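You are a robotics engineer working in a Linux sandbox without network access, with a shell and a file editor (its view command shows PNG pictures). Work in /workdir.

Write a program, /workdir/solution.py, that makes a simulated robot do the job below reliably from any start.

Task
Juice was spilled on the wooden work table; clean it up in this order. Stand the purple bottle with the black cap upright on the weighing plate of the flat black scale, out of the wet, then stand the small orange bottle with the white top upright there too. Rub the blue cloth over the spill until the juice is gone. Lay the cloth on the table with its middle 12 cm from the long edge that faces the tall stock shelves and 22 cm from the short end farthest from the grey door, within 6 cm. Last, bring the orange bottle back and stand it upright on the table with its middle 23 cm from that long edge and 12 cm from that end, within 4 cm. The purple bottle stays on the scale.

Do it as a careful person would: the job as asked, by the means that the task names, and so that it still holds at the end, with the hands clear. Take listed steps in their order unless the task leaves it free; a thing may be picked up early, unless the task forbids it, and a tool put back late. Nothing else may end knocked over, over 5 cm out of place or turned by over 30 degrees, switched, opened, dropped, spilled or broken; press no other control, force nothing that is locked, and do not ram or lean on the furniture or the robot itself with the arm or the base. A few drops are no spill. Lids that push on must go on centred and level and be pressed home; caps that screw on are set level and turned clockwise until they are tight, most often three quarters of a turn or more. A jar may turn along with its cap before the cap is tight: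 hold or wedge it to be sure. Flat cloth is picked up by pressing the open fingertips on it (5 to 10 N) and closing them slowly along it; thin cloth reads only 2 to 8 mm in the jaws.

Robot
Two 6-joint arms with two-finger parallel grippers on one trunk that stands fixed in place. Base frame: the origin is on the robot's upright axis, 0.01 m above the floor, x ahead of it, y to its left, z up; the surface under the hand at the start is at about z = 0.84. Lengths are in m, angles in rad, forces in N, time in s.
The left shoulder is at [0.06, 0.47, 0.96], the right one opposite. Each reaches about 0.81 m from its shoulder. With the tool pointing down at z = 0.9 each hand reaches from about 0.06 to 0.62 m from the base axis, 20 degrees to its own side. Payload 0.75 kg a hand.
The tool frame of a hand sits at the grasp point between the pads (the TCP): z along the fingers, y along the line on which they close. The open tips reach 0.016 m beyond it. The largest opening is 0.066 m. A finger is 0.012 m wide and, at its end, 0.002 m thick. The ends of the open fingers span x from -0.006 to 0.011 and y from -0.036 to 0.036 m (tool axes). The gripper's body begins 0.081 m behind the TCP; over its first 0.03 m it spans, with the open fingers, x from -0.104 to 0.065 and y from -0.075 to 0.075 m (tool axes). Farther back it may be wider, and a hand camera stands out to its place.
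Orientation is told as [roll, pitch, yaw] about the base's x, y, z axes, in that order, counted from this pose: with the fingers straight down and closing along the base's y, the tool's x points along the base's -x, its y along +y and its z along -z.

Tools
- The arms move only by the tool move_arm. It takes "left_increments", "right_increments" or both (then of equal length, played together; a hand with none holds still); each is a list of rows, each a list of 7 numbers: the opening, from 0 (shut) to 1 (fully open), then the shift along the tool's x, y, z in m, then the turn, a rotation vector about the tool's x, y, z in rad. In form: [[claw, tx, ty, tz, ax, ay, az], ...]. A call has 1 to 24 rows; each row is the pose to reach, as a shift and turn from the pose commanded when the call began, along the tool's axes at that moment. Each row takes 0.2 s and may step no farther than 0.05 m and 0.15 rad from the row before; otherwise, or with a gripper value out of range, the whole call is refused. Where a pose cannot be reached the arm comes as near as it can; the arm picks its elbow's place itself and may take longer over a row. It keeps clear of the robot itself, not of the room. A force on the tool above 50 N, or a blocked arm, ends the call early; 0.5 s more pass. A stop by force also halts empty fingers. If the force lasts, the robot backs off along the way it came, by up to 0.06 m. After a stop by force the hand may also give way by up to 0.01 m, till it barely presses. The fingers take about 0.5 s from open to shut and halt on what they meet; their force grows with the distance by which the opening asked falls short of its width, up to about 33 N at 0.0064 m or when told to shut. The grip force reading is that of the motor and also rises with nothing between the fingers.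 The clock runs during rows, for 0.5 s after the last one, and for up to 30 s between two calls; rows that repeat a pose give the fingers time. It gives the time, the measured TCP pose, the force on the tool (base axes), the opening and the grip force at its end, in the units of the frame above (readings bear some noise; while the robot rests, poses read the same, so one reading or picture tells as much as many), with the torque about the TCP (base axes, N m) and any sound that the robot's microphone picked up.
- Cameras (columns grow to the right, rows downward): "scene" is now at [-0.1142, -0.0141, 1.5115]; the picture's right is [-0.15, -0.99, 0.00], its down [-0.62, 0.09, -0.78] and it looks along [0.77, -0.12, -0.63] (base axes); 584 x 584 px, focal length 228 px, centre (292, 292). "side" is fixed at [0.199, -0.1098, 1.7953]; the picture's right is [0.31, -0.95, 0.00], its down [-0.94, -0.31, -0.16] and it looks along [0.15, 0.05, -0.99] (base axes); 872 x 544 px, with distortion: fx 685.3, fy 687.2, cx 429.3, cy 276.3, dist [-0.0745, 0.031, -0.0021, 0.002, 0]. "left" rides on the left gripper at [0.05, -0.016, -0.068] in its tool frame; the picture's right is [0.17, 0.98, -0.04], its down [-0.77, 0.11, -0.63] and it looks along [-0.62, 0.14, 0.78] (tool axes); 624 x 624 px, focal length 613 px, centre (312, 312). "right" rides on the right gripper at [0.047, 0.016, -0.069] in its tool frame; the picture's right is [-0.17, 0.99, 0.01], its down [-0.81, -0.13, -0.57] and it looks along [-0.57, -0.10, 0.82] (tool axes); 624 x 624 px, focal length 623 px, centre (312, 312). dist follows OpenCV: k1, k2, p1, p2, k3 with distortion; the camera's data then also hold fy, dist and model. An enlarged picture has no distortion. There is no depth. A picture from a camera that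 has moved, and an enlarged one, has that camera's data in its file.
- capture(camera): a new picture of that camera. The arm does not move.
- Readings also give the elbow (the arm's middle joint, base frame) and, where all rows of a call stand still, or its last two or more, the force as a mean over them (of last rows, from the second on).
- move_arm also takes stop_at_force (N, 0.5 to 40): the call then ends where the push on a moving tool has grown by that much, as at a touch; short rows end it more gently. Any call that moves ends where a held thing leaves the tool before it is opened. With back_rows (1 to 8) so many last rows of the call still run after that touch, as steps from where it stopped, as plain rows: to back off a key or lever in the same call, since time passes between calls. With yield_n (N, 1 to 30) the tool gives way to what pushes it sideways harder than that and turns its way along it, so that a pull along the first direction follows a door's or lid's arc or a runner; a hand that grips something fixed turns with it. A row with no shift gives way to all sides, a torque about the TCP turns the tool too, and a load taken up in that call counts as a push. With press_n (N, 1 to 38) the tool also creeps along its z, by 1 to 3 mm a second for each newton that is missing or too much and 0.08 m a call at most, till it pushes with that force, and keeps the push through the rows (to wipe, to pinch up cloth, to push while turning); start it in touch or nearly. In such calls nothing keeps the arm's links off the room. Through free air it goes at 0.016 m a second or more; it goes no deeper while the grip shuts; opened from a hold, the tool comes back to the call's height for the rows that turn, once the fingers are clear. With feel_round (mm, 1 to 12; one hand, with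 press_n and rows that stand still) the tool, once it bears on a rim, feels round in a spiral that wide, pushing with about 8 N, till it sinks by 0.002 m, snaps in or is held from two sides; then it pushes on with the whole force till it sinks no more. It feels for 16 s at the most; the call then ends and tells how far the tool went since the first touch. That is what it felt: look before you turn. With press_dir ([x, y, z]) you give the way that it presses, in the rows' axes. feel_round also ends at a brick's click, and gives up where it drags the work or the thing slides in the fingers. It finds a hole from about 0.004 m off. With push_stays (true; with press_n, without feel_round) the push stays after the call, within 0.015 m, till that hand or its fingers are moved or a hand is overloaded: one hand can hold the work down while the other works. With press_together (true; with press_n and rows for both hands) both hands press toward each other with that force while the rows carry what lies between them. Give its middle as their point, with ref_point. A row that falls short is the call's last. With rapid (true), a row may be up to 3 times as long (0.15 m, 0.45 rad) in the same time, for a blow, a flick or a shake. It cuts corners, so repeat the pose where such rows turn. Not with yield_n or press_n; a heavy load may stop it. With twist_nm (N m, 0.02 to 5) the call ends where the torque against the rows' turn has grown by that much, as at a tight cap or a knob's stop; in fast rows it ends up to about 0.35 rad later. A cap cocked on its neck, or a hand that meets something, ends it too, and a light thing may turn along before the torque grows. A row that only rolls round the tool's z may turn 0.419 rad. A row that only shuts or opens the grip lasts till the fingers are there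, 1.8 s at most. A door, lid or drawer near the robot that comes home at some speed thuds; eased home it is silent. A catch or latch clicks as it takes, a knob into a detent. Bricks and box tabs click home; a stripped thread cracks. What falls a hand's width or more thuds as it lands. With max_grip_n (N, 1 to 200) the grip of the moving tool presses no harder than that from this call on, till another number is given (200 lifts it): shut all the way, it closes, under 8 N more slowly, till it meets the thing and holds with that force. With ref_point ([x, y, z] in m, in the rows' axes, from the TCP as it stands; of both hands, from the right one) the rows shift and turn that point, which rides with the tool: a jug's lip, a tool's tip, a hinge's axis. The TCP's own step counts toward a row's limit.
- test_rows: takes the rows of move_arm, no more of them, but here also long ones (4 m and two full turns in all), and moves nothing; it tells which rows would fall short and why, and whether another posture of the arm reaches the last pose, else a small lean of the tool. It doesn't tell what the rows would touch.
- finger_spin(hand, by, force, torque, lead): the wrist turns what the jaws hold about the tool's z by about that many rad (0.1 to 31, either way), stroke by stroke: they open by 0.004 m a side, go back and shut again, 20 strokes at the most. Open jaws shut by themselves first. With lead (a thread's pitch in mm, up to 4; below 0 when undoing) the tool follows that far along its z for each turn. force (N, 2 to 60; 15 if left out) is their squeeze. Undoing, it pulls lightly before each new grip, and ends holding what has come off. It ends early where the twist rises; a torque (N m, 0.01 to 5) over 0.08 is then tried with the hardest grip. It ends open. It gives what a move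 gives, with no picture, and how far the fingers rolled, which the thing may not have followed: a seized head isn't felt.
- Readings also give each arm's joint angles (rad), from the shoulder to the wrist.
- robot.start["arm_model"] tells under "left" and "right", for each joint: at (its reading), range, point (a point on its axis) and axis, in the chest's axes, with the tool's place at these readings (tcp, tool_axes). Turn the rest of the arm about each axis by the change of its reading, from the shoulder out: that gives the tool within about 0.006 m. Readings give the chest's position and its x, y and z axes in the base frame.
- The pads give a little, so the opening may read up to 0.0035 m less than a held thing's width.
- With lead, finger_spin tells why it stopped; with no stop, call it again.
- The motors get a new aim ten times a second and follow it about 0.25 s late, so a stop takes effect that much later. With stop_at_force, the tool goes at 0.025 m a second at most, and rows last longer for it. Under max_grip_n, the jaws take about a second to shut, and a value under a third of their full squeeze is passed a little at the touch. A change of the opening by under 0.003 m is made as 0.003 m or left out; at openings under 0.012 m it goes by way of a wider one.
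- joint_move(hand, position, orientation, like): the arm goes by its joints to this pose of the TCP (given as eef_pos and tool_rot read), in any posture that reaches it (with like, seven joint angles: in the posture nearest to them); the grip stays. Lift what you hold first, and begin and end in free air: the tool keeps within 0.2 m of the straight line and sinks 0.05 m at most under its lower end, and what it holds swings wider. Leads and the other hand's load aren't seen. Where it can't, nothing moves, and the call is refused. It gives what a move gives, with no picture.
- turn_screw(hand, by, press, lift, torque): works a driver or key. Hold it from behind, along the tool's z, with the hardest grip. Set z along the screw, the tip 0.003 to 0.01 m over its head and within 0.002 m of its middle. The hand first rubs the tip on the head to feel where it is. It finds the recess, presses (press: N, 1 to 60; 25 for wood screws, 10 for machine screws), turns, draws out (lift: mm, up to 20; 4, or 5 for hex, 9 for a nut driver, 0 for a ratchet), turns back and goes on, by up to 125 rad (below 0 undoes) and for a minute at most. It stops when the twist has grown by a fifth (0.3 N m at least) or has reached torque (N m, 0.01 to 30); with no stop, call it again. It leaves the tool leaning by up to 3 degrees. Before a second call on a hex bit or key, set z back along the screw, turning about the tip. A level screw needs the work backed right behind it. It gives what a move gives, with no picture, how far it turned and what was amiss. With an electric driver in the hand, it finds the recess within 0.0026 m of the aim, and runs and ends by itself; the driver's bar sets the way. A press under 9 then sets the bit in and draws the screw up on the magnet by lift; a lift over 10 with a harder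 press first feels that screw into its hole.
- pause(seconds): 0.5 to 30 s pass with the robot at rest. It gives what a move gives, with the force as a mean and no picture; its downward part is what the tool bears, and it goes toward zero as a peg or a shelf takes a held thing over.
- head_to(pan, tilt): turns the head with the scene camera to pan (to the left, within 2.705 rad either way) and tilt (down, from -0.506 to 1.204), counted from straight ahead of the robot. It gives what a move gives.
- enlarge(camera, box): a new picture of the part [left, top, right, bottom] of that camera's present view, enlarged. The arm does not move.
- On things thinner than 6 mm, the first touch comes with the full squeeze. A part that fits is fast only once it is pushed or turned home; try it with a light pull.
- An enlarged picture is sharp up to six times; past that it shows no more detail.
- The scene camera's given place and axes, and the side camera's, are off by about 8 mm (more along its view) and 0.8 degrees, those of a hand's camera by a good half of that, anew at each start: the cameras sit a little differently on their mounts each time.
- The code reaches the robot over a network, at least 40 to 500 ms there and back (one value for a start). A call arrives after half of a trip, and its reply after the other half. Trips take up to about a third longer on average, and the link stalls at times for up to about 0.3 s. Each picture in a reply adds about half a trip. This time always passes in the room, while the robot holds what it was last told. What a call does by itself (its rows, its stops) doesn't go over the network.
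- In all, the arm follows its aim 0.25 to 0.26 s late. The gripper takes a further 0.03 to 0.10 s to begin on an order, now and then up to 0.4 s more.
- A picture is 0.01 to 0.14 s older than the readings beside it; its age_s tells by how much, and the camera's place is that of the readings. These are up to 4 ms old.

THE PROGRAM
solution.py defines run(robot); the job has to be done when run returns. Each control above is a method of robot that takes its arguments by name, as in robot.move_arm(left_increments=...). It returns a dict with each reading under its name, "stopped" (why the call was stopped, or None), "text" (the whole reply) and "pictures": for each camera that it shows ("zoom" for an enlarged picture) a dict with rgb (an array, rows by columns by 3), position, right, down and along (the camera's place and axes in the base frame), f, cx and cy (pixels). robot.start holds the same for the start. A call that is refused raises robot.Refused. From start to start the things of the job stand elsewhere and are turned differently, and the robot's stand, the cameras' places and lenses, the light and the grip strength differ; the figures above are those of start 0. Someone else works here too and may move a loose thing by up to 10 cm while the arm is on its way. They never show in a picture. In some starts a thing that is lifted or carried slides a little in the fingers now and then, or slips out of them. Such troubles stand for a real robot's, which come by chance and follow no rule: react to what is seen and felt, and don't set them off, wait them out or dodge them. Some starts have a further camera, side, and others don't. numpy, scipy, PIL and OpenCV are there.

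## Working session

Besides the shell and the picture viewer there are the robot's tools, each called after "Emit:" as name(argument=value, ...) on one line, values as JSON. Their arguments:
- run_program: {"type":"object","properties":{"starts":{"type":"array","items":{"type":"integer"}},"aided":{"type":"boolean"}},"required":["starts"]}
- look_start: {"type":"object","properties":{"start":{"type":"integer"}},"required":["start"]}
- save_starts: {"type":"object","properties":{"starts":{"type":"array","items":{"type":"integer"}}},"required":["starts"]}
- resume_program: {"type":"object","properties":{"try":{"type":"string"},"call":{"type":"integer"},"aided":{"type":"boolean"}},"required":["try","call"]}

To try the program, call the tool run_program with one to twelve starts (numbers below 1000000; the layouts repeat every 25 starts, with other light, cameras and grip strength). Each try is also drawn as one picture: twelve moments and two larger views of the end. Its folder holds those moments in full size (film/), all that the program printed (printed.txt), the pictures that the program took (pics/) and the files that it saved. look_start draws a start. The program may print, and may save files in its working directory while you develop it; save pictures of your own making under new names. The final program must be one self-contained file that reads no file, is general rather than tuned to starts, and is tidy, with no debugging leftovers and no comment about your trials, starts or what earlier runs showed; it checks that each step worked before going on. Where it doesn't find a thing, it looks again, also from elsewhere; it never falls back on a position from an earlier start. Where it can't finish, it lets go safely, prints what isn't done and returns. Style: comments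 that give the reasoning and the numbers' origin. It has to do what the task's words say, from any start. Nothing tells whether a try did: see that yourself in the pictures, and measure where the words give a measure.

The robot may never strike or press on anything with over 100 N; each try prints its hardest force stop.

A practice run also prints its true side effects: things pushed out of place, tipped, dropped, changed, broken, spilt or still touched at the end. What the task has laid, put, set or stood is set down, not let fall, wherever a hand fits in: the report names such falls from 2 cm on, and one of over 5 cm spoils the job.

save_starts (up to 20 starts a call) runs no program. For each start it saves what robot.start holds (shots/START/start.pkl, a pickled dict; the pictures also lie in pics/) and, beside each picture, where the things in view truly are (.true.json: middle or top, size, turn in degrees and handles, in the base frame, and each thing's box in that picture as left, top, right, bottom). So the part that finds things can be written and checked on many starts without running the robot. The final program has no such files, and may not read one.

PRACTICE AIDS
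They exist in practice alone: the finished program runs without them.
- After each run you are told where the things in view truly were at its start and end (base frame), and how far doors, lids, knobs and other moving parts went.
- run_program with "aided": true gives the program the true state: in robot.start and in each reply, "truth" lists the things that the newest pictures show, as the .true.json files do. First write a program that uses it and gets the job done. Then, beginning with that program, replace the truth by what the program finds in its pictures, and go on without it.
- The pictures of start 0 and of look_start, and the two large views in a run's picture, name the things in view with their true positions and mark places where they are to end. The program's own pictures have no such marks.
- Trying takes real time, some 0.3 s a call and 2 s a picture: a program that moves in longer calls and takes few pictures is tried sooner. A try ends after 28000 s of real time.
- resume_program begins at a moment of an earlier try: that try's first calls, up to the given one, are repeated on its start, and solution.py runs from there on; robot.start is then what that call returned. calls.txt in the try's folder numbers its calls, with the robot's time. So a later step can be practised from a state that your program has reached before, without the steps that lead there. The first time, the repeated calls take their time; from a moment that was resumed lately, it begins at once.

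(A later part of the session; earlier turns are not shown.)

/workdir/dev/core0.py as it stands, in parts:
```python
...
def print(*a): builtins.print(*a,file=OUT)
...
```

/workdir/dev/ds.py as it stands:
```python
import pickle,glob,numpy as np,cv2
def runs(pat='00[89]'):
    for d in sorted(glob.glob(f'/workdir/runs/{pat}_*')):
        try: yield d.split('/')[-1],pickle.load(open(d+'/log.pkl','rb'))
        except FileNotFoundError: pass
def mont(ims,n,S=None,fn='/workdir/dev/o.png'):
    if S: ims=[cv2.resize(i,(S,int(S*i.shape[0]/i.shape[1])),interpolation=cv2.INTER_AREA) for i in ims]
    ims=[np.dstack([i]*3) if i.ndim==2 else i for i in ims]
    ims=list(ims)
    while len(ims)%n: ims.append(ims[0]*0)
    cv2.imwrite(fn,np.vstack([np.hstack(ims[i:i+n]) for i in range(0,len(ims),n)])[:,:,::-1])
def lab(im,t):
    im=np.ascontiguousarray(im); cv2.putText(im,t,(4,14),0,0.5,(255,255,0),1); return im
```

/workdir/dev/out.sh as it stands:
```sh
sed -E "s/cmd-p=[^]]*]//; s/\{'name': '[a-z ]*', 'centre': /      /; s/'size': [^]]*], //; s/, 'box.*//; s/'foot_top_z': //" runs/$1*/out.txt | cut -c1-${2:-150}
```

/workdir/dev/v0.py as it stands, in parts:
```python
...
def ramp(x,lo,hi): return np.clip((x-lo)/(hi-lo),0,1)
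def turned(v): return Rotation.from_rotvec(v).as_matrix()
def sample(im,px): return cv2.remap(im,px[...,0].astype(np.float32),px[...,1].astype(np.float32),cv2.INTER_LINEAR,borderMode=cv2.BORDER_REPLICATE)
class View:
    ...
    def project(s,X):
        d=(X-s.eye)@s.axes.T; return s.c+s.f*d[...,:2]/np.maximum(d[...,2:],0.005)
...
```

View /workdir/dev/o.png

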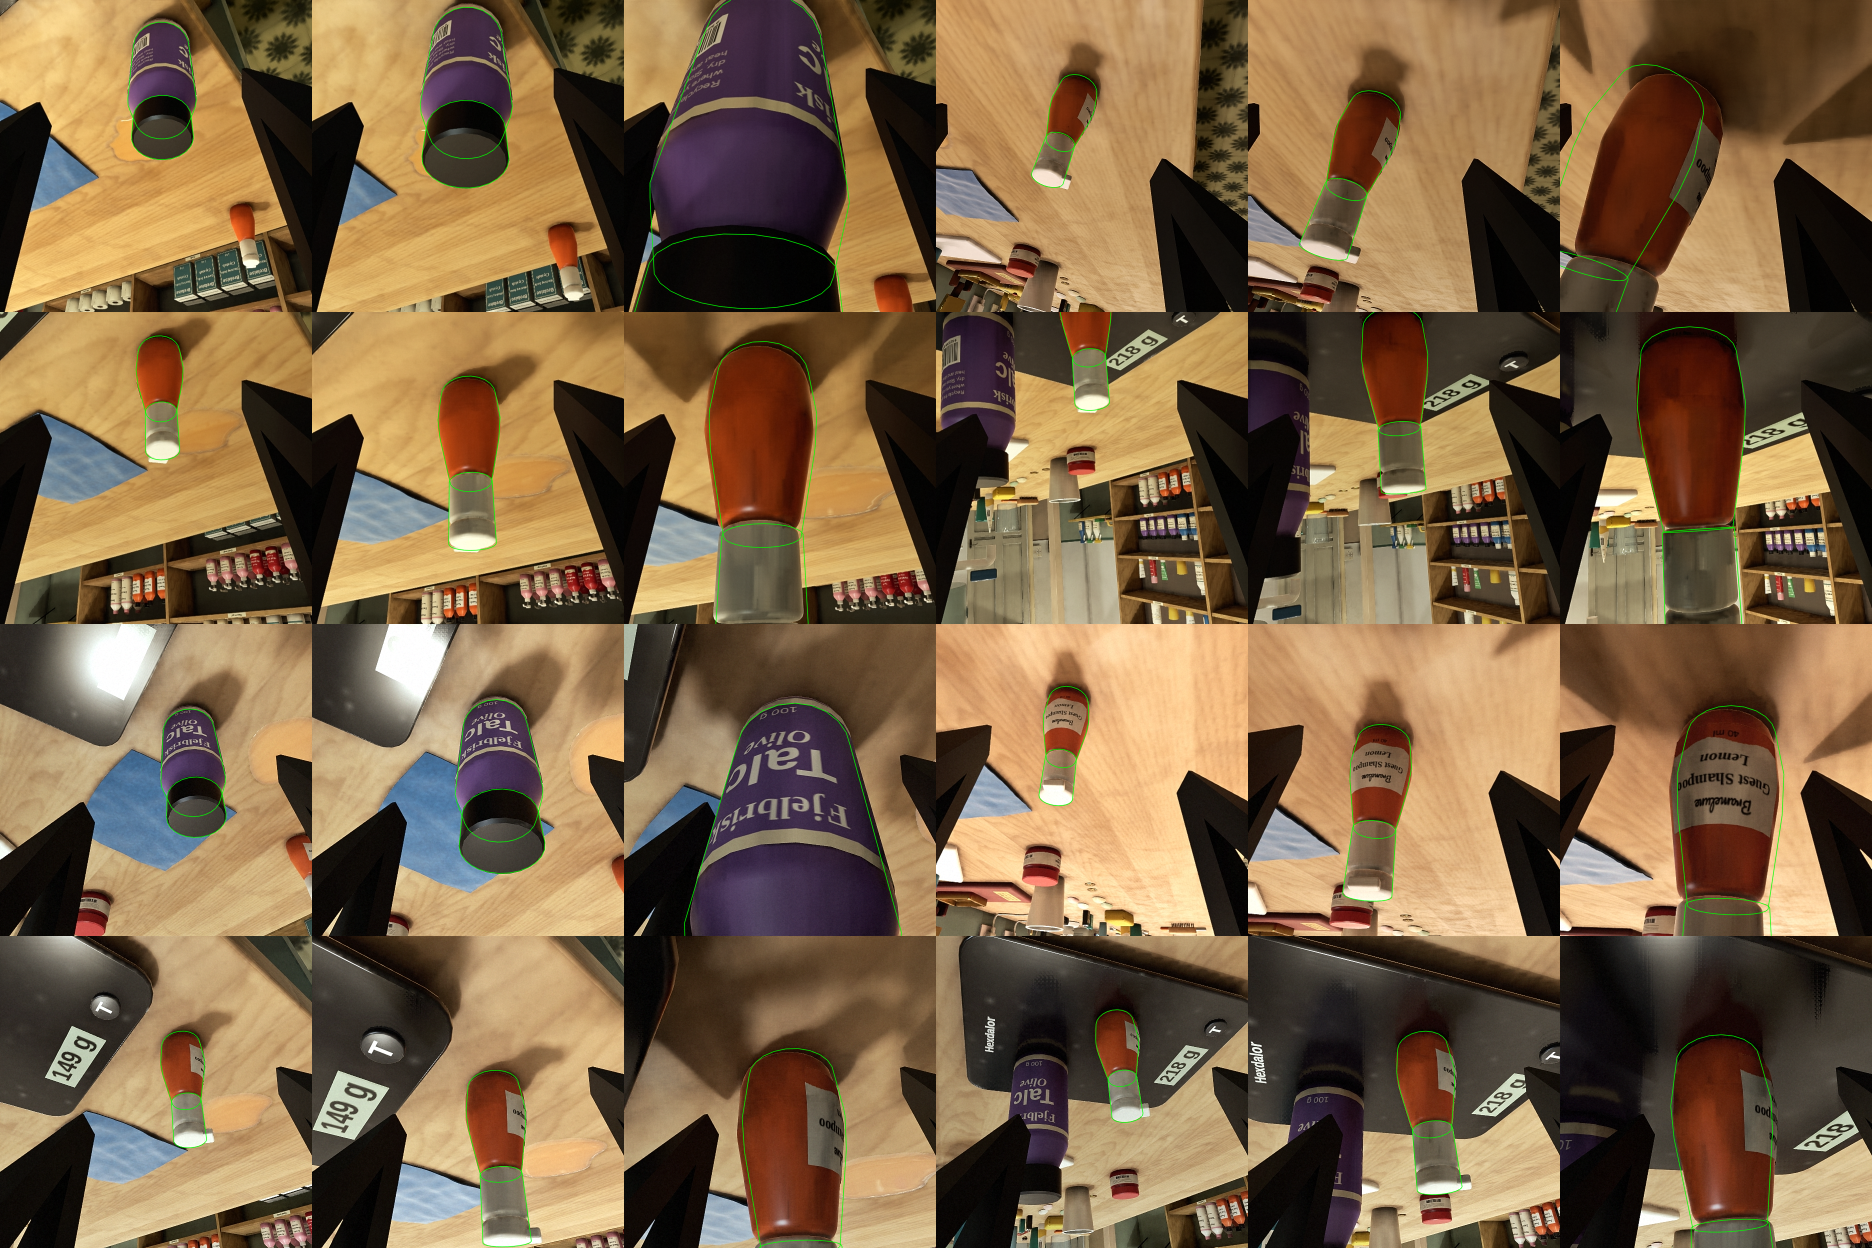

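View /workdir/dev/o2.png

```text
The path /workdir/dev/o2.png does not exist. Please provide a valid path.
```

```bash
cd /workdir/dev && sed -i '/matplotlib/d; /^fig,ax/d; s/; plt.savefig.*//' t_scene.py && sed -i 's/; ax\[k\].plot.*/; print(n,k,[(int(offs[i]*1000),round(float(s[i]),2)) for i in range(1,len(s)-1) if s[i]>=s[i-1] and s[i]>s[i+1] and s[i]>0.03][:5])/' t_scene.py && python3 t_scene.py
```

```text
008_start0 0 [(114, 0.04), (172, 0.08), (226, 0.05), (278, 0.1), (332, 0.06)]
008_start0 1 [(198, 0.86), (220, 0.58), (242, 0.4), (256, 0.05), (260, 0.05)]
008_start1 0 [(124, 0.04), (176, 0.1), (232, 0.06), (248, 0.15), (252, 0.15)]
008_start1 1 [(190, 0.82), (214, 0.63), (240, 0.47), (258, 0.05), (270, 0.06)]
008_start2 0 [(140, 0.09), (196, 0.05), (252, 0.1), (310, 0.06), (326, 0.37)]
008_start2 1 [(170, 1.08), (194, 0.63), (206, 0.08), (224, 0.45), (236, 0.08)]
008_start5 0 [(150, 0.1), (204, 0.07), (224, 0.23), (238, 0.07), (246, 0.07)]
008_start5 1 [(202, 0.82), (224, 0.61), (238, 0.04), (250, 0.38), (264, 0.05)]
009_start28 0 [(110, 0.05), (116, 0.04), (120, 0.04), (140, 0.04), (202, 0.09)]
009_start28 1 [(122, 0.03), (224, 0.99), (244, 0.62), (266, 0.5), (278, 0.08)]
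009_start31 0 [(144, 0.05), (200, 0.1), (258, 0.06), (274, 0.38), (280, 0.17)]
009_start31 1 [(180, 0.84), (204, 0.58), (232, 0.42), (244, 0.05), (248, 0.05)]
009_start37 0 [(128, 0.09), (184, 0.04), (240, 0.1), (296, 0.06), (314, 0.16)]
009_start37 1 [(214, 0.9), (236, 0.58), (260, 0.45), (280, 0.05), (286, 0.05)]
009_start39 0 [(120, 0.1), (174, 0.05), (228, 0.12), (282, 0.08), (300, 0.29)]
009_start39 1 [(200, 0.03), (240, 0.91), (260, 0.67), (278, 0.57), (292, 0.06)]
009_start4 0 [(134, 0.09), (190, 0.04), (244, 0.1), (300, 0.08), (316, 0.34)]
009_start4 1 [(112, 0.03), (124, 0.03), (138, 0.03), (146, 0.03), (156, 0.03)]
009_start7 0 [(142, 0.09), (196, 0.04), (250, 0.1), (306, 0.07), (324, 0.36)]
009_start7 1 [(166, 0.03), (176, 0.03), (182, 0.03), (190, 0.04), (200, 0.04)]
009_start8 0 [(118, 0.09), (172, 0.05), (224, 0.1), (280, 0.07), (296, 0.3)]
009_start8 1 [(116, 0.03), (126, 0.04), (136, 0.04), (148, 0.03), (154, 0.03)]
009_start9 0 [(138, 0.05), (194, 0.09), (252, 0.06), (268, 0.26), (296, 0.16)]
009_start9 1 [(130, 0.03), (134, 0.05), (150, 0.08), (156, 0.11), (170, 0.08)]
```

View /workdir/dev/o.png

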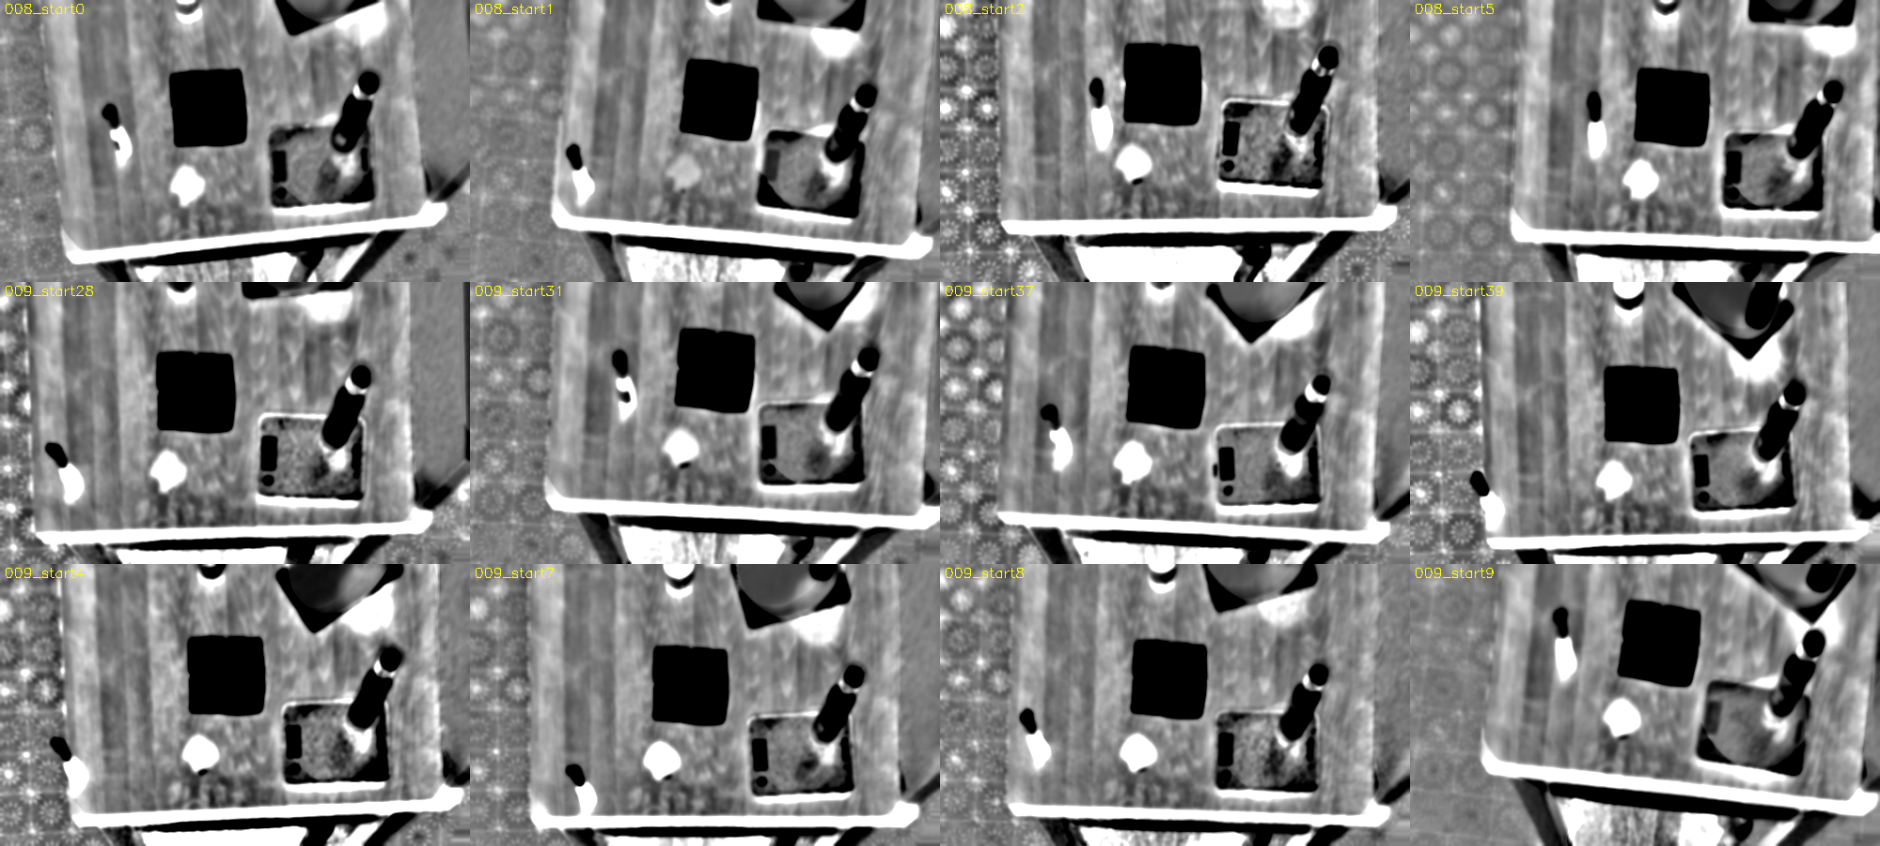

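```bash
cd /workdir/dev && cat > t_scene.py <<'EOF'
from ds import *; from v0 import *
import time,sys
np.set_printoptions(precision=1,suppress=True,linewidth=200)
def heading(a): return np.array([np.cos(a),np.sin(a),0])
def find_edge(v,out,pivot,span):
    best=(-9,); offs=np.arange(*span,0.002); along=np.linspace(-0.3,0.3,80)
    for a in out+np.radians(np.arange(-20,20,0.25)):
        n=heading(a); P=pivot+along[:,None,None]*np.cross(UP,n)+offs[None,:,None]*n
        pr=sample(v.F,v.project(P)); d=np.linalg.norm(ndimage.correlate1d(pr,[.5,.5,0,-.5,-.5],axis=1),axis=2)
        odd=ramp(np.linalg.norm(pr,axis=2),0.35,0.7).mean(0)
        s=np.tanh(d).mean(0)-np.convolve(odd,np.r_[0,np.full(15,1/15)])[:len(odd)]
        if s.max()>best[0]: best=s.max(),n,n@pivot+offs[s.argmax()],s[abs(offs-offs[s.argmax()])>0.008].max()
    return best
G=np.mgrid[0.85:0.2:-0.002,0.5:-0.6:-0.002,TABLE_Z:1][...,0].transpose(1,2,0)
def disc(r): return cv2.getStructuringElement(cv2.MORPH_ELLIPSE,(2*int(r/0.002)+1,)*2)
a_=np.linspace(0,2*np.pi,24,endpoint=False)+np.pi/24
RR=np.c_[np.sign(np.cos(a_))*0.092+0.018*np.cos(a_),np.sign(np.sin(a_))*0.067+0.018*np.sin(a_)]
SC=np.array([[*p,z] for p in RR for z in (0.002,0.018)])
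def find_scale(v):
    top=sample(v.dark,v.project(G+0.012*UP))[::2,::2]; best=(-1,)
    k=np.mgrid[0.16:-0.161:-0.004,0.16:-0.161:-0.004].transpose(1,2,0)
    bare=sample(1-ramp(np.linalg.norm(v.F,axis=2),0.6,1.0),v.project(G+0.012*UP))[::2,::2]
    for a in np.radians(np.arange(0,180,6)):
        o=np.maximum(abs(k@heading(a)[:2])-0.11,abs(k@heading(a+np.pi/2)[:2])-0.088)
        i,r=(o<-0.004).astype(np.float32),((o>0.004)&(o<0.016)).astype(np.float32)
        s=3*(cv2.filter2D(top,-1,i/i.sum())-1)+cv2.filter2D(bare,-1,r/r.sum())
        if s.max()>best[0]: best=s.max(),G[::2,::2].reshape(-1,3)[s.argmax()],a
    _,c,a=best
    parts=lambda x:[(v,v.project(np.r_[x[:2],TABLE_Z]+x[3]*SC@turned(x[2]*UP).T),ramp(-v.F[...,2],0.6,1.2))]
    x,ok=fit(parts,np.r_[c[:2],a,1],np.array([0.01,0.01,0.1,0.02]),(6,4,3))
    d=[sample(v.dark,v.project(np.r_[x[:2],TABLE_Z+0.018]+s*0.085*heading(x[2])+np.linspace(-0.03,0.03,20)[None,:,None]*heading(x[2]+np.pi/2))).mean() for s in(1,-1)]
    return x,ok,best[0],d,parts(x)
def find_spill(v,table):
    F=cv2.GaussianBlur(sample(v.F,v.project(G)),(0,0),1.5)
    thing=(F[...,2]<-0.3)|(F[...,0]>0.5)|(F[...,1]-F[...,0]>0.4)|~table
    bare=cv2.dilate(thing.astype(np.uint8),disc(0.012))==0
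    w=bare.astype(np.float32)
    for it in range(2):
        A=F-cv2.GaussianBlur(F*w[...,None],(0,0),30)/(cv2.GaussianBlur(w,(0,0),30)[...,None]+1e-6)
        C=np.cov(A[w>0].T)+1e-5*np.eye(3); Z=(A@np.linalg.inv(np.linalg.cholesky(C)).T*bare[...,None]).astype(np.float32)
        w=(bare&(np.linalg.norm(Z,axis=2)<4)).astype(np.float32)
    d=disc(0.024).astype(np.float32); M=cv2.filter2D(Z,-1,d/d.sum()); s=np.linalg.norm(M,axis=2)
    k=np.unravel_index(s.argmax(),s.shape); lb,_=ndimage.label(Z@M[k]>0.5*s[k]**2); m=lb==lb[k]
    return m,s[k],s[np.linalg.norm(G-G[k],axis=2)>0.07].max(),A[m].mean(0),np.linalg.norm(Z,axis=2)
if __name__=='__main__':
  ims=[]
  for n,L in runs():
    e=[e for e in L if e['tag']=='wide'][0]; v=View(e['pic']); T=e['truth']
    l=find_edge(v,np.pi/2,np.array([0.65,0,TABLE_Z]),(0.05,0.55)); f=find_edge(v,np.pi,np.array([0.5,-0.08,TABLE_Z]),(0.05,0.36))
    c=np.linalg.solve([l[1],f[1],UP],[l[2],f[2],TABLE_Z])
    ya=np.radians(T['work table']['yaw']+180); ex=heading(ya); ey=np.array([ex[1],-ex[0],0]); corner=np.array(T['work table']['top'])-0.95*ex-0.14*ey
    print(n,'edge',np.round([l[0],l[3],f[0],f[3]],2)*100,'corner',(c-corner)*1000,'yaw',np.degrees([np.arctan2(-l[1][0],l[1][1]),np.arctan2(-f[1][1],-f[1][0])]),(T['work table']['yaw']+360)%360-180,end=' ')
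    table=(G@l[1]<l[2])&(G@f[1]<f[2])&(G@l[1]>l[2]-0.7)&(G[...,0]<0.72)
    x0=None; dev=[]
    for e in [e for e in L if e['tag'] in('wide','held')]:
        v=View(e['pic']); x,ok,s,d,pp=find_scale(v)
        if x0 is None: x0=x; print('scale',(x[:2]-T['table scale']['centre'][:2])*1000,np.degrees(x[2]).round(1)-90,(T['table scale']['yaw']+360)%360-180,x[3].round(3),np.round(d,2))
        dev.append((int(np.linalg.norm(x[:2]-x0[:2])*1000),int(ok[0]*100),int(100*(d[1]-d[0]))))
    print('   ',dev)
    for i in (1,-1):
        e=[e for e in L if e['tag']=='wide'][i]; v=View(e['pic']); m,s,s2,a,z=find_spill(v,table); print('    spill',s.round(1),s2.round(1),(G[m].mean(0)-c)*100,m.sum()*0.04,a*100,end='')
        im=np.dstack([np.clip(z*20,0,255)]*3).astype(np.uint8); im[m,0]=255; ims.append(im)
    print()
  mont(ims,6,310)
EOF
python3 t_scene.py
```

```text
008_start0 edge [50. 12. 57.  2.] corner [ -4.7 -14.5  10. ] yaw [5.7 6. ] 6.0 scale [ -8.2 -14.9] 4.5 4.0 0.977 [0.1 0.3]
    [(0, 98, 27), (0, 90, 29), (0, 90, 28), (265, 23, 5), (264, 23, 6)]
    spill 28.7 2.0 [ 14.6 -25.8   0. ] 38.44 [ 30.1 -13.3  -2.5]    spill 2.4 2.1 [ 16.1 -21.    0. ] 43.08 [ 3.  -1.3 -6. ]
008_start1 edge [20. 13. 60.  5.] corner [ -6.1 -16.3   5. ] yaw [-5.5 -5. ] -5.0 scale [-12.2 -11.9] -7.599999999999994 -8.0 0.968 [0.  0.3]
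    [(0, 96, 22), (0, 90, 23), (0, 90, 22), (372, 22, -100), (372, 22, -100)]
    spill 18.8 1.9 [  9.4 -28.5   0. ] 40.52 [14.9  0.2 13.4]    spill 2.3 2.3 [ 23.3 -23.   -0. ] 100.44 [ 4.5 -4.1 -4.3]
008_start2 edge [40. 17. 80. 11.] corner [ 7.7 17.8  1. ] yaw [0.8 0.7] 0.0 scale [15.1  6.4] -4.599999999999994 -5.0 1.01 [0.  0.9]
    [(0, 100, 90), (0, 91, 88), (0, 92, 86), (472, 24, -93), (472, 25, -92)]
    spill 22.0 2.5 [ 13.  -28.3   0. ] 32.6 [  9.8 -44.4  -6.9]    spill 2.6 2.4 [ 23.8 -21.6  -0. ] 108.68 [ 5.9 -3.2 -5.3]
008_start5 edge [29. 12. 69. 11.] corner [-11.4 -13.    2. ] yaw [-2.3 -2.3] -3.0 scale [-13.6   5.6] -1.7999999999999972 -2.0 0.952 [0.  0.2]
    [(0, 96, 20), (0, 91, 20), (0, 91, 20), (370, 24, 0), (369, 24, 0)]
    spill 18.4 2.7 [ 10.8 -27.7   0. ] 35.24 [ 17.2 -40.5  -3.4]    spill 2.7 2.2 [  2.4 -37.4   0. ] 17.48 [-3.8  6.5  7.4]
009_start28 edge [53. 11. 65.  3.] corner [ 2.3 10.4 -6. ] yaw [2.  1.5] 1.0 scale [ 6.1 -3.5] -2.0999999999999943 -2.0 1.009 [0.  0.8]
    [(0, 100, 78), (0, 82, 74), (1, 92, 93), (0, 92, 86), (0, 92, 88), (0, 91, 85), (0, 91, 85), (1, 77, 77), (3, 88, 80), (0, 92, 88), (0, 92, 89), (2, 81, 57), (232, 46, -43), (0, 92, 88)]
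    spill 18.7 2.3 [ 13.4 -28.4   0. ] 37.72 [ 12.9 -35.5  -0.7]    spill 2.7 2.4 [ 33.1 -20.7  -0. ] 108.44 [ 5.6 -5.2 -5.1]
009_start31 edge [40. 12. 70.  8.] corner [ 17.5 -10.9   0. ] yaw [-3. -3.] -3.0 scale [ 15.3 -19.6] 2.0999999999999943 2.0 1.001 [0.  0.7]
    [(0, 99, 69), (0, 99, 78), (2, 92, 89), (385, 20, -100), (385, 19, -100), (385, 21, -96), (385, 21, -100), (385, 20, -100), (385, 21, -100), (385, 19, -100), (385, 20, -100), (386, 21, -100), (384, 20, -100), (385, 20, -100)]
    spill 18.9 2.6 [ 11.1 -28.9   0. ] 32.92 [ 13.5 -29.6   6.5]    spill 2.9 2.4 [  2. -40.   0.] 30.72 [-3.5  5.6  7. ]
009_start37 edge [33. 10. 70.  8.] corner [13.4  8.8 -9. ] yaw [-3.  -3.3] -3.0 scale [ 8.5 -4.5] 2.200000000000003 2.0 0.989 [0.  0.5]
    [(0, 98, 44), (1, 94, 67), (413, 25, -1), (414, 25, -2), (414, 23, 0), (414, 31, 5), (415, 25, 0), (414, 24, -1), (415, 25, -1), (413, 25, -1), (415, 25, -1), (413, 25, 0), (413, 21, -1), (414, 25, 0)]
    spill 21.7 2.6 [ 10.8 -29.2   0. ] 40.04 [ 10.3 -56.6  -7.7]    spill 3.0 2.8 [ 36.5 -62.7   0. ] 32.56 [  8.8  -9.9 -10.4]
009_start39 edge [47. 14. 69.  2.] corner [-8.8 -2.7  4. ] yaw [1.5 1.2] 1.0 scale [-12.2   1.7] 4.0 4.0 0.97 [0.  0.3]
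    [(0, 99, 24), (0, 93, 0), (1, 90, 32), (0, 90, 27), (0, 90, 27), (1, 81, 29), (0, 89, 27), (4, 67, 59), (4, 75, 29), (0, 90, 27), (0, 91, 26), (3, 78, 77), (2, 64, 4), (0, 90, 27)]
    spill 21.3 3.7 [ 12.6 -27.4   0. ] 39.32 [  0.7 -48.   11.9]    spill 3.9 2.3 [ 34.6 -58.2   0. ] 19.92 [ 13.  -14.9 -19.7]
009_start4 edge [42. 17. 72.  5.] corner [8.5 4.6 3. ] yaw [2.5 2.5] 2.0 scale [16.6 -9.2] 2.4000000000000057 1.0 0.997 [0.  0.4]
    [(0, 98, 37), (217, 27, -22), (2, 90, 72), (0, 91, 42), (0, 91, 35), (1, 85, 71), (0, 91, 40), (3, 75, 80), (4, 81, 35), (0, 91, 36), (0, 91, 40), (4, 80, 34), (1, 65, 31), (0, 91, 37)]
    spill 23.6 2.5 [ 13.7 -27.5   0. ] 31.560000000000002 [ 10.4 -58.3  -6.8]    spill 2.3 2.2 [  9.5 -27.3   0. ] 44.12 [-0.2  4.9  1.5]
009_start7 edge [38. 15. 72.  2.] corner [-5.  5.  5.] yaw [-0. -0.] 0.0 scale [-11.9   6.3] 3.299999999999997 4.0 0.986 [0.1 0.4]
    [(0, 100, 31), (0, 100, 31), (1, 91, 39), (0, 95, 32), (0, 95, 33), (0, 93, 30), (0, 95, 33), (2, 78, 66), (4, 83, 47), (0, 94, 33), (0, 95, 30), (3, 80, 59), (1, 66, 24), (0, 95, 33)]
    spill 28.1 2.4 [ 12.3 -28.1   0. ] 33.24 [ 20.1 -66.5   3.9]    spill 2.5 2.4 [  3.7 -39.6   0. ] 27.68 [-3.5  5.8  7.5]
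009_start8 edge [32. 16. 60.  2.] corner [ 12.3 -20.2   5. ] yaw [-2.  -1.8] -2.0 scale [  6.9 -10.1] -0.4000000000000057 0.0 0.97 [0.  0.3]
    [(0, 97, 26), (0, 68, 96), (1, 90, 36), (0, 89, 29), (0, 91, 29), (0, 89, 28), (0, 91, 30), (3, 74, 63), (3, 84, 29), (0, 90, 28), (0, 91, 27), (3, 76, 30), (0, 73, 78), (0, 92, 30)]
    spill 32.7 2.4 [ 11.2 -28.    0. ] 33.68 [  7.4 -80.8  -0.3]    spill 2.5 2.3 [ 40.1 -47.6   0. ] 17.88 [  4.3  -2.2 -11.3]
009_start9 edge [40. 10. 63.  4.] corner [10.5 18.4 -5. ] yaw [-6.3 -6.5] -6.0 scale [ 3.6 -4.3] -9.200000000000003 -9.0 1.005 [0.  0.9]
    [(0, 98, 88), (0, 98, 89), (1, 91, 96), (0, 91, 91), (0, 90, 90), (0, 90, 91), (0, 90, 91), (1, 83, 35), (3, 84, 95), (362, 24, 100), (264, 12, 99), (2, 87, 90), (32, 56, -3), (0, 91, 92)]
    spill 18.9 2.5 [  9.  -30.2   0. ] 37.08 [ 11.1 -54.1   8.7]    spill 2.6 2.4 [ -1.  -40.6   0. ] 28.96 [-3.4  5.4  6.7]
```

```bash
cd /workdir && python3 -c "
import pickle
for s in range(15):
    d=pickle.load(open(f'shots/{s}/start.pkl','rb'))
    print(s,{k:(p['rgb'].shape[:2],round(p['f']),p['cx'],'dist' in p) for k,p in d['pictures'].items()},d['left_eef_pos'],d['right_eef_pos'])
print(d['arm_model']['left']); print([k for k in d])
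"; grep -h -A1 -E "^(shut|lift|over|set|open) " runs/009_start{28,9,4}/out.txt | sed -E "s/cmd-p=[^]]*]//; s/rot=.*w=/w=/; s/\{'name': '[a-z ]*', 'centre': //; s/'size': [^]]*], //; s/, 'box.*//; s/'foot_top_z': //" | grep -v '^--' | paste - - | cut -c1-170 | head -24; grep -h STOP runs/00[89]*/out.txt | sort | uniq -c
```

```text
0 {'scene': ((584, 584), 228, 292.0, False), 'right': ((624, 624), 623, 312.0, False), 'left': ((624, 624), 613, 312.0, False), 'side': ((544, 872), 685, 429.3, True)} [0.3067, 0.1783, 1.0646] [0.3215, -0.1494, 1.0644]
1 {'scene': ((584, 584), 271, 292.0, False), 'right': ((624, 624), 657, 312.0, False), 'left': ((624, 624), 636, 312.0, False), 'side': ((544, 872), 524, 440.3, True)} [0.3266, 0.1386, 1.0579] [0.3052, -0.1799, 1.1196]
2 {'scene': ((584, 584), 263, 292.0, False), 'right': ((624, 624), 557, 312.0, False), 'left': ((624, 624), 555, 312.0, False), 'side': ((544, 872), 526, 437.4, True)} [0.2713, 0.1042, 1.0858] [0.3558, -0.2194, 1.0638]
3 {'scene': ((584, 584), 289, 292.0, False), 'right': ((624, 624), 586, 312.0, False), 'left': ((624, 624), 616, 312.0, False), 'side': ((544, 872), 593, 439.9, True)} [0.2943, 0.1975, 1.1145] [0.2767, -0.0893, 1.0691]
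4 {'scene': ((584, 584), 240, 292.0, False), 'right': ((624, 624), 572, 312.0, False), 'left': ((624, 624), 583, 312.0, False), 'side': ((544, 872), 692, 427.1, True)} [0.3109, 0.17, 1.0599] [0.2768, -0.0869, 1.0593]
5 {'scene': ((584, 584), 222, 292.0, False), 'right': ((624, 624), 633, 312.0, False), 'left': ((624, 624), 647, 312.0, False), 'side': ((544, 872), 658, 446.9, True)} [0.2881, 0.0381, 1.0608] [0.3741, -0.3312, 1.0633]
6 {'scene': ((584, 584), 231, 292.0, False), 'right': ((624, 624), 569, 312.0, False), 'left': ((624, 624), 602, 312.0, False), 'side': ((544, 872), 570, 430.0, True)} [0.2773, 0.0866, 1.1085] [0.3091, -0.173, 1.106]
7 {'scene': ((584, 584), 228, 292.0, False), 'right': ((624, 624), 545, 312.0, False), 'left': ((624, 624), 582, 312.0, False), 'side': ((544, 872), 653, 433.9, True)} [0.2687, 0.1103, 1.1068] [0.313, -0.166, 1.0928]
8 {'scene': ((584, 584), 279, 292.0, False), 'right': ((624, 624), 542, 312.0, False), 'left': ((624, 624), 664, 312.0, False), 'side': ((544, 872), 685, 440.5, True)} [0.2742, 0.0954, 1.0586] [0.2722, -0.0996, 1.058]
9 {'scene': ((584, 584), 292, 292.0, False), 'right': ((624, 624), 584, 312.0, False), 'left': ((624, 624), 548, 312.0, False), 'side': ((544, 872), 685, 444.8, True)} [0.2814, 0.0729, 1.1051] [0.2608, -0.1269, 1.0943]
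10 {'scene': ((584, 584), 284, 292.0, False), 'right': ((624, 624), 659, 312.0, False), 'left': ((624, 624), 538, 312.0, False), 'side': ((544, 872), 631, 439.9, True)} [0.2783, 0.0827, 1.0709] [0.2698, -0.1069, 1.1153]
11 {'scene': ((584, 584), 275, 292.0, False), 'right': ((624, 624), 631, 312.0, False), 'left': ((624, 624), 640, 312.0, False), 'side': ((544, 872), 635, 427.4, True)} [0.3227, 0.1475, 1.0592] [0.2677, -0.1135, 1.0834]
12 {'scene': ((584, 584), 253, 292.0, False), 'right': ((624, 624), 638, 312.0, False), 'left': ((624, 624), 564, 312.0, False), 'side': ((544, 872), 728, 409.8, True)} [0.2668, 0.1149, 1.0717] [0.3178, -0.7273, 1.0601]
13 {'scene': ((584, 584), 286, 292.0, False), 'right': ((624, 624), 647, 312.0, False), 'left': ((624, 624), 669, 312.0, False), 'side': ((544, 872), 699, 414.5, True)} [0.2825, 0.0646, 1.0605] [0.3081, -0.739, 1.1015]
14 {'scene': ((584, 584), 219, 292.0, False), 'right': ((624, 624), 646, 312.0, False), 'left': ((624, 624), 562, 312.0, False), 'side': ((544, 872), 706, 446.1, True)} [0.3207, 0.1509, 1.0596] [0.2691, -0.1083, 1.1078]
{'at': [0.88558, 0.18902, 0.0, 1.32959, 0.00052, 1.63572, 0.88418], 'range': [[-3.05433, 3.05433], [-1.81514, 1.22173], [0.0, 0.0], [0.03491, 3.10669], [-3.05433, 3.05433], [-1.8326, 2.19911], [-3.05433, 3.05433]], 'point': [[0.06, 0.47, -0.048], [0.06, 0.47, 0.0], [0.06, 0.47, 0.0], [0.1327, 0.3811, 0.2835], [0.2591, 0.2265, 0.2939], [0.3223, 0.1491, 0.2991], [0.3214, 0.1501, 0.1944]], 'axis': [[0.0, 0.0, -1.0], [0.7742, 0.6329, 0.0], [0.0, 0.0, 0.0], [0.7742, 0.6329, 0.0], [-0.632, 0.7732, -0.0522], [0.7742, 0.6329, -0.0004], [0.0083, -0.0095, 0.9999]], 'slides': [False, False, False, False, False, False, False], 'tcp': [0.3207, 0.151, 0.0994], 'tool_axes': [[-1.0, 0.0004, 0.0075], [0.0005,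 1.0, 0.0095], [-0.0075, 0.0095, -0.9999]]}
['stopped', 'text', 't', 'left_eef_pos', 'left_tool_rot', 'left_contact_force', 'left_ft_torque', 'left_width', 'left_finger_force', 'left_joint angles', 'left_elbow', 'right_eef_pos', 'right_tool_rot', 'right_contact_force', 'right_ft_torque', 'right_width', 'right_finger_force', 'right_joint angles', 'right_elbow', 'chest position', 'chest axes', 'head pan, tilt', 'pictures', 'arm_model']
shut       t=19.5 p=[0.3062 0.0034 0.9127]  w=0.0461 g=18.2 []	[0.305, 0.005, 0.914], 'yaw': -107.0, 'tilt': 0, [0.856, 0.972]}
lift       t=20.9 p=[0.3058 0.0031 0.957 ]  w=0.0461 g=16.9 []	[0.304, 0.005, 0.958], 'yaw': -107.0, 'tilt': 2, [0.9, 1.017]}
over       t=24.0 p=[ 0.4341 -0.2443  0.9592]  w=0.0461 g=18.6 []	[0.433, -0.243, 0.96], 'yaw': -139.0, 'tilt': 2, [0.902, 1.019]}
set        t=32.2 p=[ 0.4354 -0.2448  0.9309]  w=0.0461 g=17.5 []	[0.435, -0.244, 0.932], 'yaw': -139.0, 'tilt': 0, [0.874, 0.99]}
open       t=33.6 p=[ 0.4334 -0.2462  0.9303]  w=0.0659 g=0.1 []	[0.435, -0.244, 0.932], 'yaw': -139.0, 'tilt': 0, [0.874, 0.99]}
shut       t=48.7 p=[0.3593 0.2802 0.8839]  w=0.0325 g=17.7 []	[0.362, 0.285, 0.893], 'yaw': 155.0, 'tilt': 0, [0.856, 0.93]}
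lift       t=49.9 p=[0.3548 0.2825 0.9163]  w=0.0325 g=18.0 []	[0.356, 0.284, 0.926], 'yaw': 154.0, 'tilt': 2, [0.888, 0.963]}
over       t=53.1 p=[ 0.3479 -0.017   0.9213]  w=0.0325 g=18.2 []	[0.351, -0.011, 0.932], 'yaw': 126.0, 'tilt': 1, [0.895, 0.969]}
set        t=60.2 p=[ 0.3493 -0.0212  0.8823]  w=0.0323 g=18.1 []	[0.354, -0.015, 0.893], 'yaw': 126.0, 'tilt': 1, [0.856, 0.93]}
open       t=61.8 p=[ 0.348  -0.0211  0.8808]  w=0.0659 g=0.0 []	[0.354, -0.016, 0.893], 'yaw': 126.0, 'tilt': 0, [0.856, 0.93]}
shut       t=78.9 p=[ 0.3548 -0.0176  0.8801]  w=0.0318 g=18.6 []	[0.354, -0.016, 0.893], 'yaw': 126.0, 'tilt': 0, [0.856, 0.93]}
lift       t=80.3 p=[ 0.3521 -0.021   0.9155]  w=0.0318 g=18.0 []	[0.351, -0.019, 0.928], 'yaw': 126.0, 'tilt': 3, [0.89, 0.966]}
over       t=82.5 p=[ 0.3635 -0.2021  0.9324]  w=0.0318 g=18.3 []	[0.363, -0.201, 0.945], 'yaw': 110.0, 'tilt': 2, [0.907, 0.982]}
set        t=90.8 p=[ 0.3639 -0.2029  0.9017]  w=0.0318 g=18.2 []	[0.363, -0.202, 0.914], 'yaw': 110.0, 'tilt': 0, [0.877, 0.951]}
open       t=92.2 p=[ 0.3636 -0.2034  0.9009]  w=0.0659 g=0.0 []	[0.363, -0.199, 0.911], 'yaw': 109.0, 'tilt': 0, [0.874, 0.948]}
lift       t=141.1 p=[0.5319 0.0434 0.8886]  w=0.0021 g=23.0 []	   cloth [0.539, 0.039, 0.864] 0.884 0.7
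shut       t=213.8 p=[ 0.3618 -0.1999  0.9011]  w=0.0318 g=18.2 []	[0.362, -0.198, 0.911], 'yaw': 110.0, 'tilt': 1, [0.874, 0.948]}
lift       t=215.0 p=[ 0.3584 -0.2027  0.9309]  w=0.0318 g=18.1 []	[0.359, -0.2, 0.941], 'yaw': 110.0, 'tilt': 2, [0.903, 0.979]}
over       t=218.6 p=[0.3864 0.1349 0.9362]  w=0.0318 g=18.8 []	[0.386, 0.138, 0.947], 'yaw': 129.0, 'tilt': 1, [0.909, 0.984]}
set        t=226.8 p=[0.3868 0.137  0.8826]  w=0.0318 g=18.5 []	[0.386, 0.14, 0.893], 'yaw': 130.0, 'tilt': 1, [0.856, 0.93]}
open       t=228.2 p=[0.3859 0.1361 0.8778]  w=0.0656 g=0.0 []	[0.387, 0.14, 0.893], 'yaw': 130.0, 'tilt': 0, [0.856, 0.93]}
shut       t=22.7 p=[ 0.4426 -0.0964  0.9103]  w=0.0465 g=17.0 []	[0.443, -0.096, 0.913], 'yaw': -120.0, 'tilt': 0, [0.855, 0.971]}
lift       t=24.2 p=[ 0.4411 -0.0977  0.9505]  w=0.0465 g=17.0 []	[0.442, -0.098, 0.953], 'yaw': -120.0, 'tilt': 2, [0.894, 1.012]}
over       t=27.0 p=[ 0.4611 -0.3118  0.9581]  w=0.0465 g=17.1 []	[0.462, -0.312, 0.961], 'yaw': -143.0, 'tilt': 2, [0.902, 1.02]}
      1 STOP stopped in row 16 (left hand): the held thing left the tool; the commanded pose is now the measured one
      1 STOP stopped in row 18 (left hand): the held thing left the tool; the commanded pose is now the measured one
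      1 STOP stopped in row 8 (left hand): the held thing left the tool; the commanded pose is now the measured one
```

```bash
cd /workdir/dev && python3 -c "
from ds import *
ims=[]
for n,L in list(runs('00[689]')):
    for e in L:
        if e['tag'].startswith('over'):
            t=[t for k,t in e['truth'].items() if k.startswith(e['tag'][5:]) and 'bottle' in k]
            if not t: continue
            t=t[0]; h=e['p'][2]-t['foot_top_z'][0]
            odd=abs(h-(0.057 if 'talc' in e['tag'] else 0.026))>0.005 or t['tilt']>4
            if odd: print(n,e['tag'],round(h,3),t['tilt'],e['w'])
            if odd or n=='009_start28': ims.append(lab(e['pic']['rgb'].copy(),f'{n} {h:.3f}'))
mont(ims[:12],6,260)
"
```

```text
008_start0 over gues 0.089 0 0.0012
008_start0 over gues 0.02 2 0.0317
009_start39 over gues 0.054 6 0.024
009_start4 over gues 0.061 2 0.0234
009_start8 over talc 0.051 3 0.0442
009_start8 over gues 0.034 2 0.0317
```

View /workdir/dev/o.png

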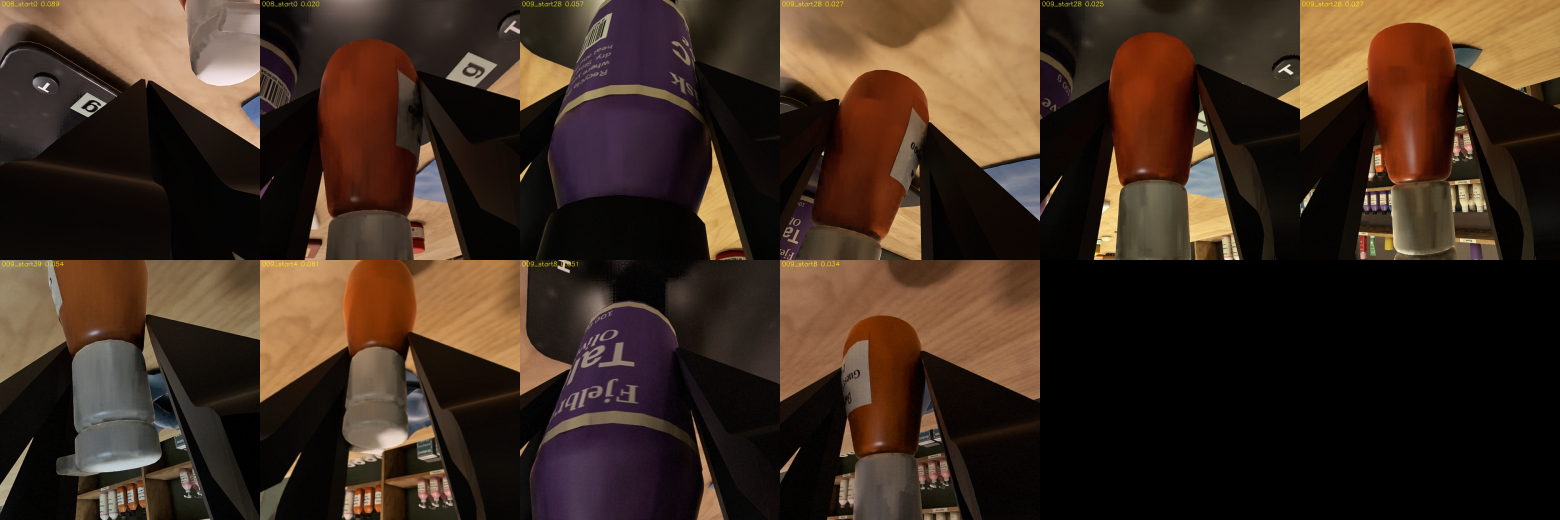

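```bash
cd /workdir; for s in 39 4; do grep -h -A1 -E "^(shut|lift|over|set|open) " runs/009_start$s/out.txt | sed -E "s/cmd-p=[^]]*]//; s/rot=.*w=/w=/; s/\{'name': '[a-z ]*', 'centre': //; s/'size': [^]]*], //; s/, 'box.*//; s/'foot_top_z': //" | grep -v '^--' | paste - - | cut -c1-170 | grep -B2 -A2 "^over.*w=0.02"; done; grep -h -A1 -E "^(shut|lift|over|set|open) " runs/008_start0/out.txt | sed -E "s/cmd-p=[^]]*]//; s/rot=.*w=/w=/; s/\{'name': '[a-z ]*', 'centre': //; s/'size': [^]]*], //; s/, 'box.*//; s/'foot_top_z': //" | grep -v '^--' | paste - - | cut -c1-270 | sed -n 6,8p
```

```text
shut       t=276.9 p=[ 0.363  -0.2524  0.8823]  w=0.032 g=18.6 []	[0.358, -0.254, 0.9], 'yaw': 46.0, 'tilt': 0, [0.863, 0.937]}
lift       t=278.1 p=[ 0.3586 -0.2554  0.9066]  w=0.032 g=18.5 []	[0.355, -0.257, 0.925], 'yaw': 46.0, 'tilt': 2, [0.887, 0.963]}
over       t=282.4 p=[0.3887 0.0631 0.9118]  w=0.024 g=19.0 []	[0.384, 0.058, 0.896], 'yaw': 69.0, 'tilt': 6, [0.858, 0.935]}
set        t=287.1 p=[0.3906 0.0664 0.8989]  w=0.024 g=18.7 []	[0.386, 0.062, 0.883], 'yaw': 69.0, 'tilt': 5, [0.845, 0.922]}
open       t=288.7 p=[0.3882 0.0637 0.8961]  w=0.066 g=0.1 []	[0.384, 0.059, 0.882], 'yaw': 69.0, 'tilt': 0, [0.845, 0.919]}
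shut       t=262.3 p=[ 0.3491 -0.2496  0.8917]  w=0.0324 g=18.8 []	[0.35, -0.248, 0.902], 'yaw': 97.0, 'tilt': 0, [0.865, 0.938]}
lift       t=263.7 p=[ 0.3466 -0.2511  0.9245]  w=0.0255 g=0.0 []	[0.348, -0.252, 0.902], 'yaw': 102.0, 'tilt': 0, [0.865, 0.938]}
over       t=267.6 p=[0.3806 0.0653 0.9283]  w=0.0234 g=16.2 []	[0.381, 0.064, 0.905], 'yaw': 122.0, 'tilt': 2, [0.868, 0.942]}
set        t=272.3 p=[0.3821 0.0684 0.9072]  w=0.0234 g=17.3 []	[0.382, 0.068, 0.884], 'yaw': 123.0, 'tilt': 1, [0.847, 0.921]}
open       t=273.9 p=[0.3803 0.0659 0.9015]  w=0.0659 g=0.1 []	[0.383, 0.067, 0.884], 'yaw': 123.0, 'tilt': 0, [0.847, 0.92]}
shut       t=52.8 p=[0.4896 0.2098 0.8656]  w=0.0319 g=19.1 []	[0.492, 0.213, 0.877], 'yaw': -146.0, 'tilt': 0, [0.84, 0.914]}
lift       t=54.4 p=[0.4862 0.2109 0.9263]  w=0.0319 g=19.4 []	[0.489, 0.214, 0.938], 'yaw': -147.0, 'tilt': 3, [0.9, 0.976]}
over       t=58.0 p=[ 0.385  -0.051   0.9285]  w=0.0012 g=0.0 ['stopped in row 12 (left hand): the held thing left the tool; the commanded pose is now the measured one']	[0.388, -0.013, 0.877], 'yaw': -138.0, 'tilt': 0, [0.84, 0.914]}
```

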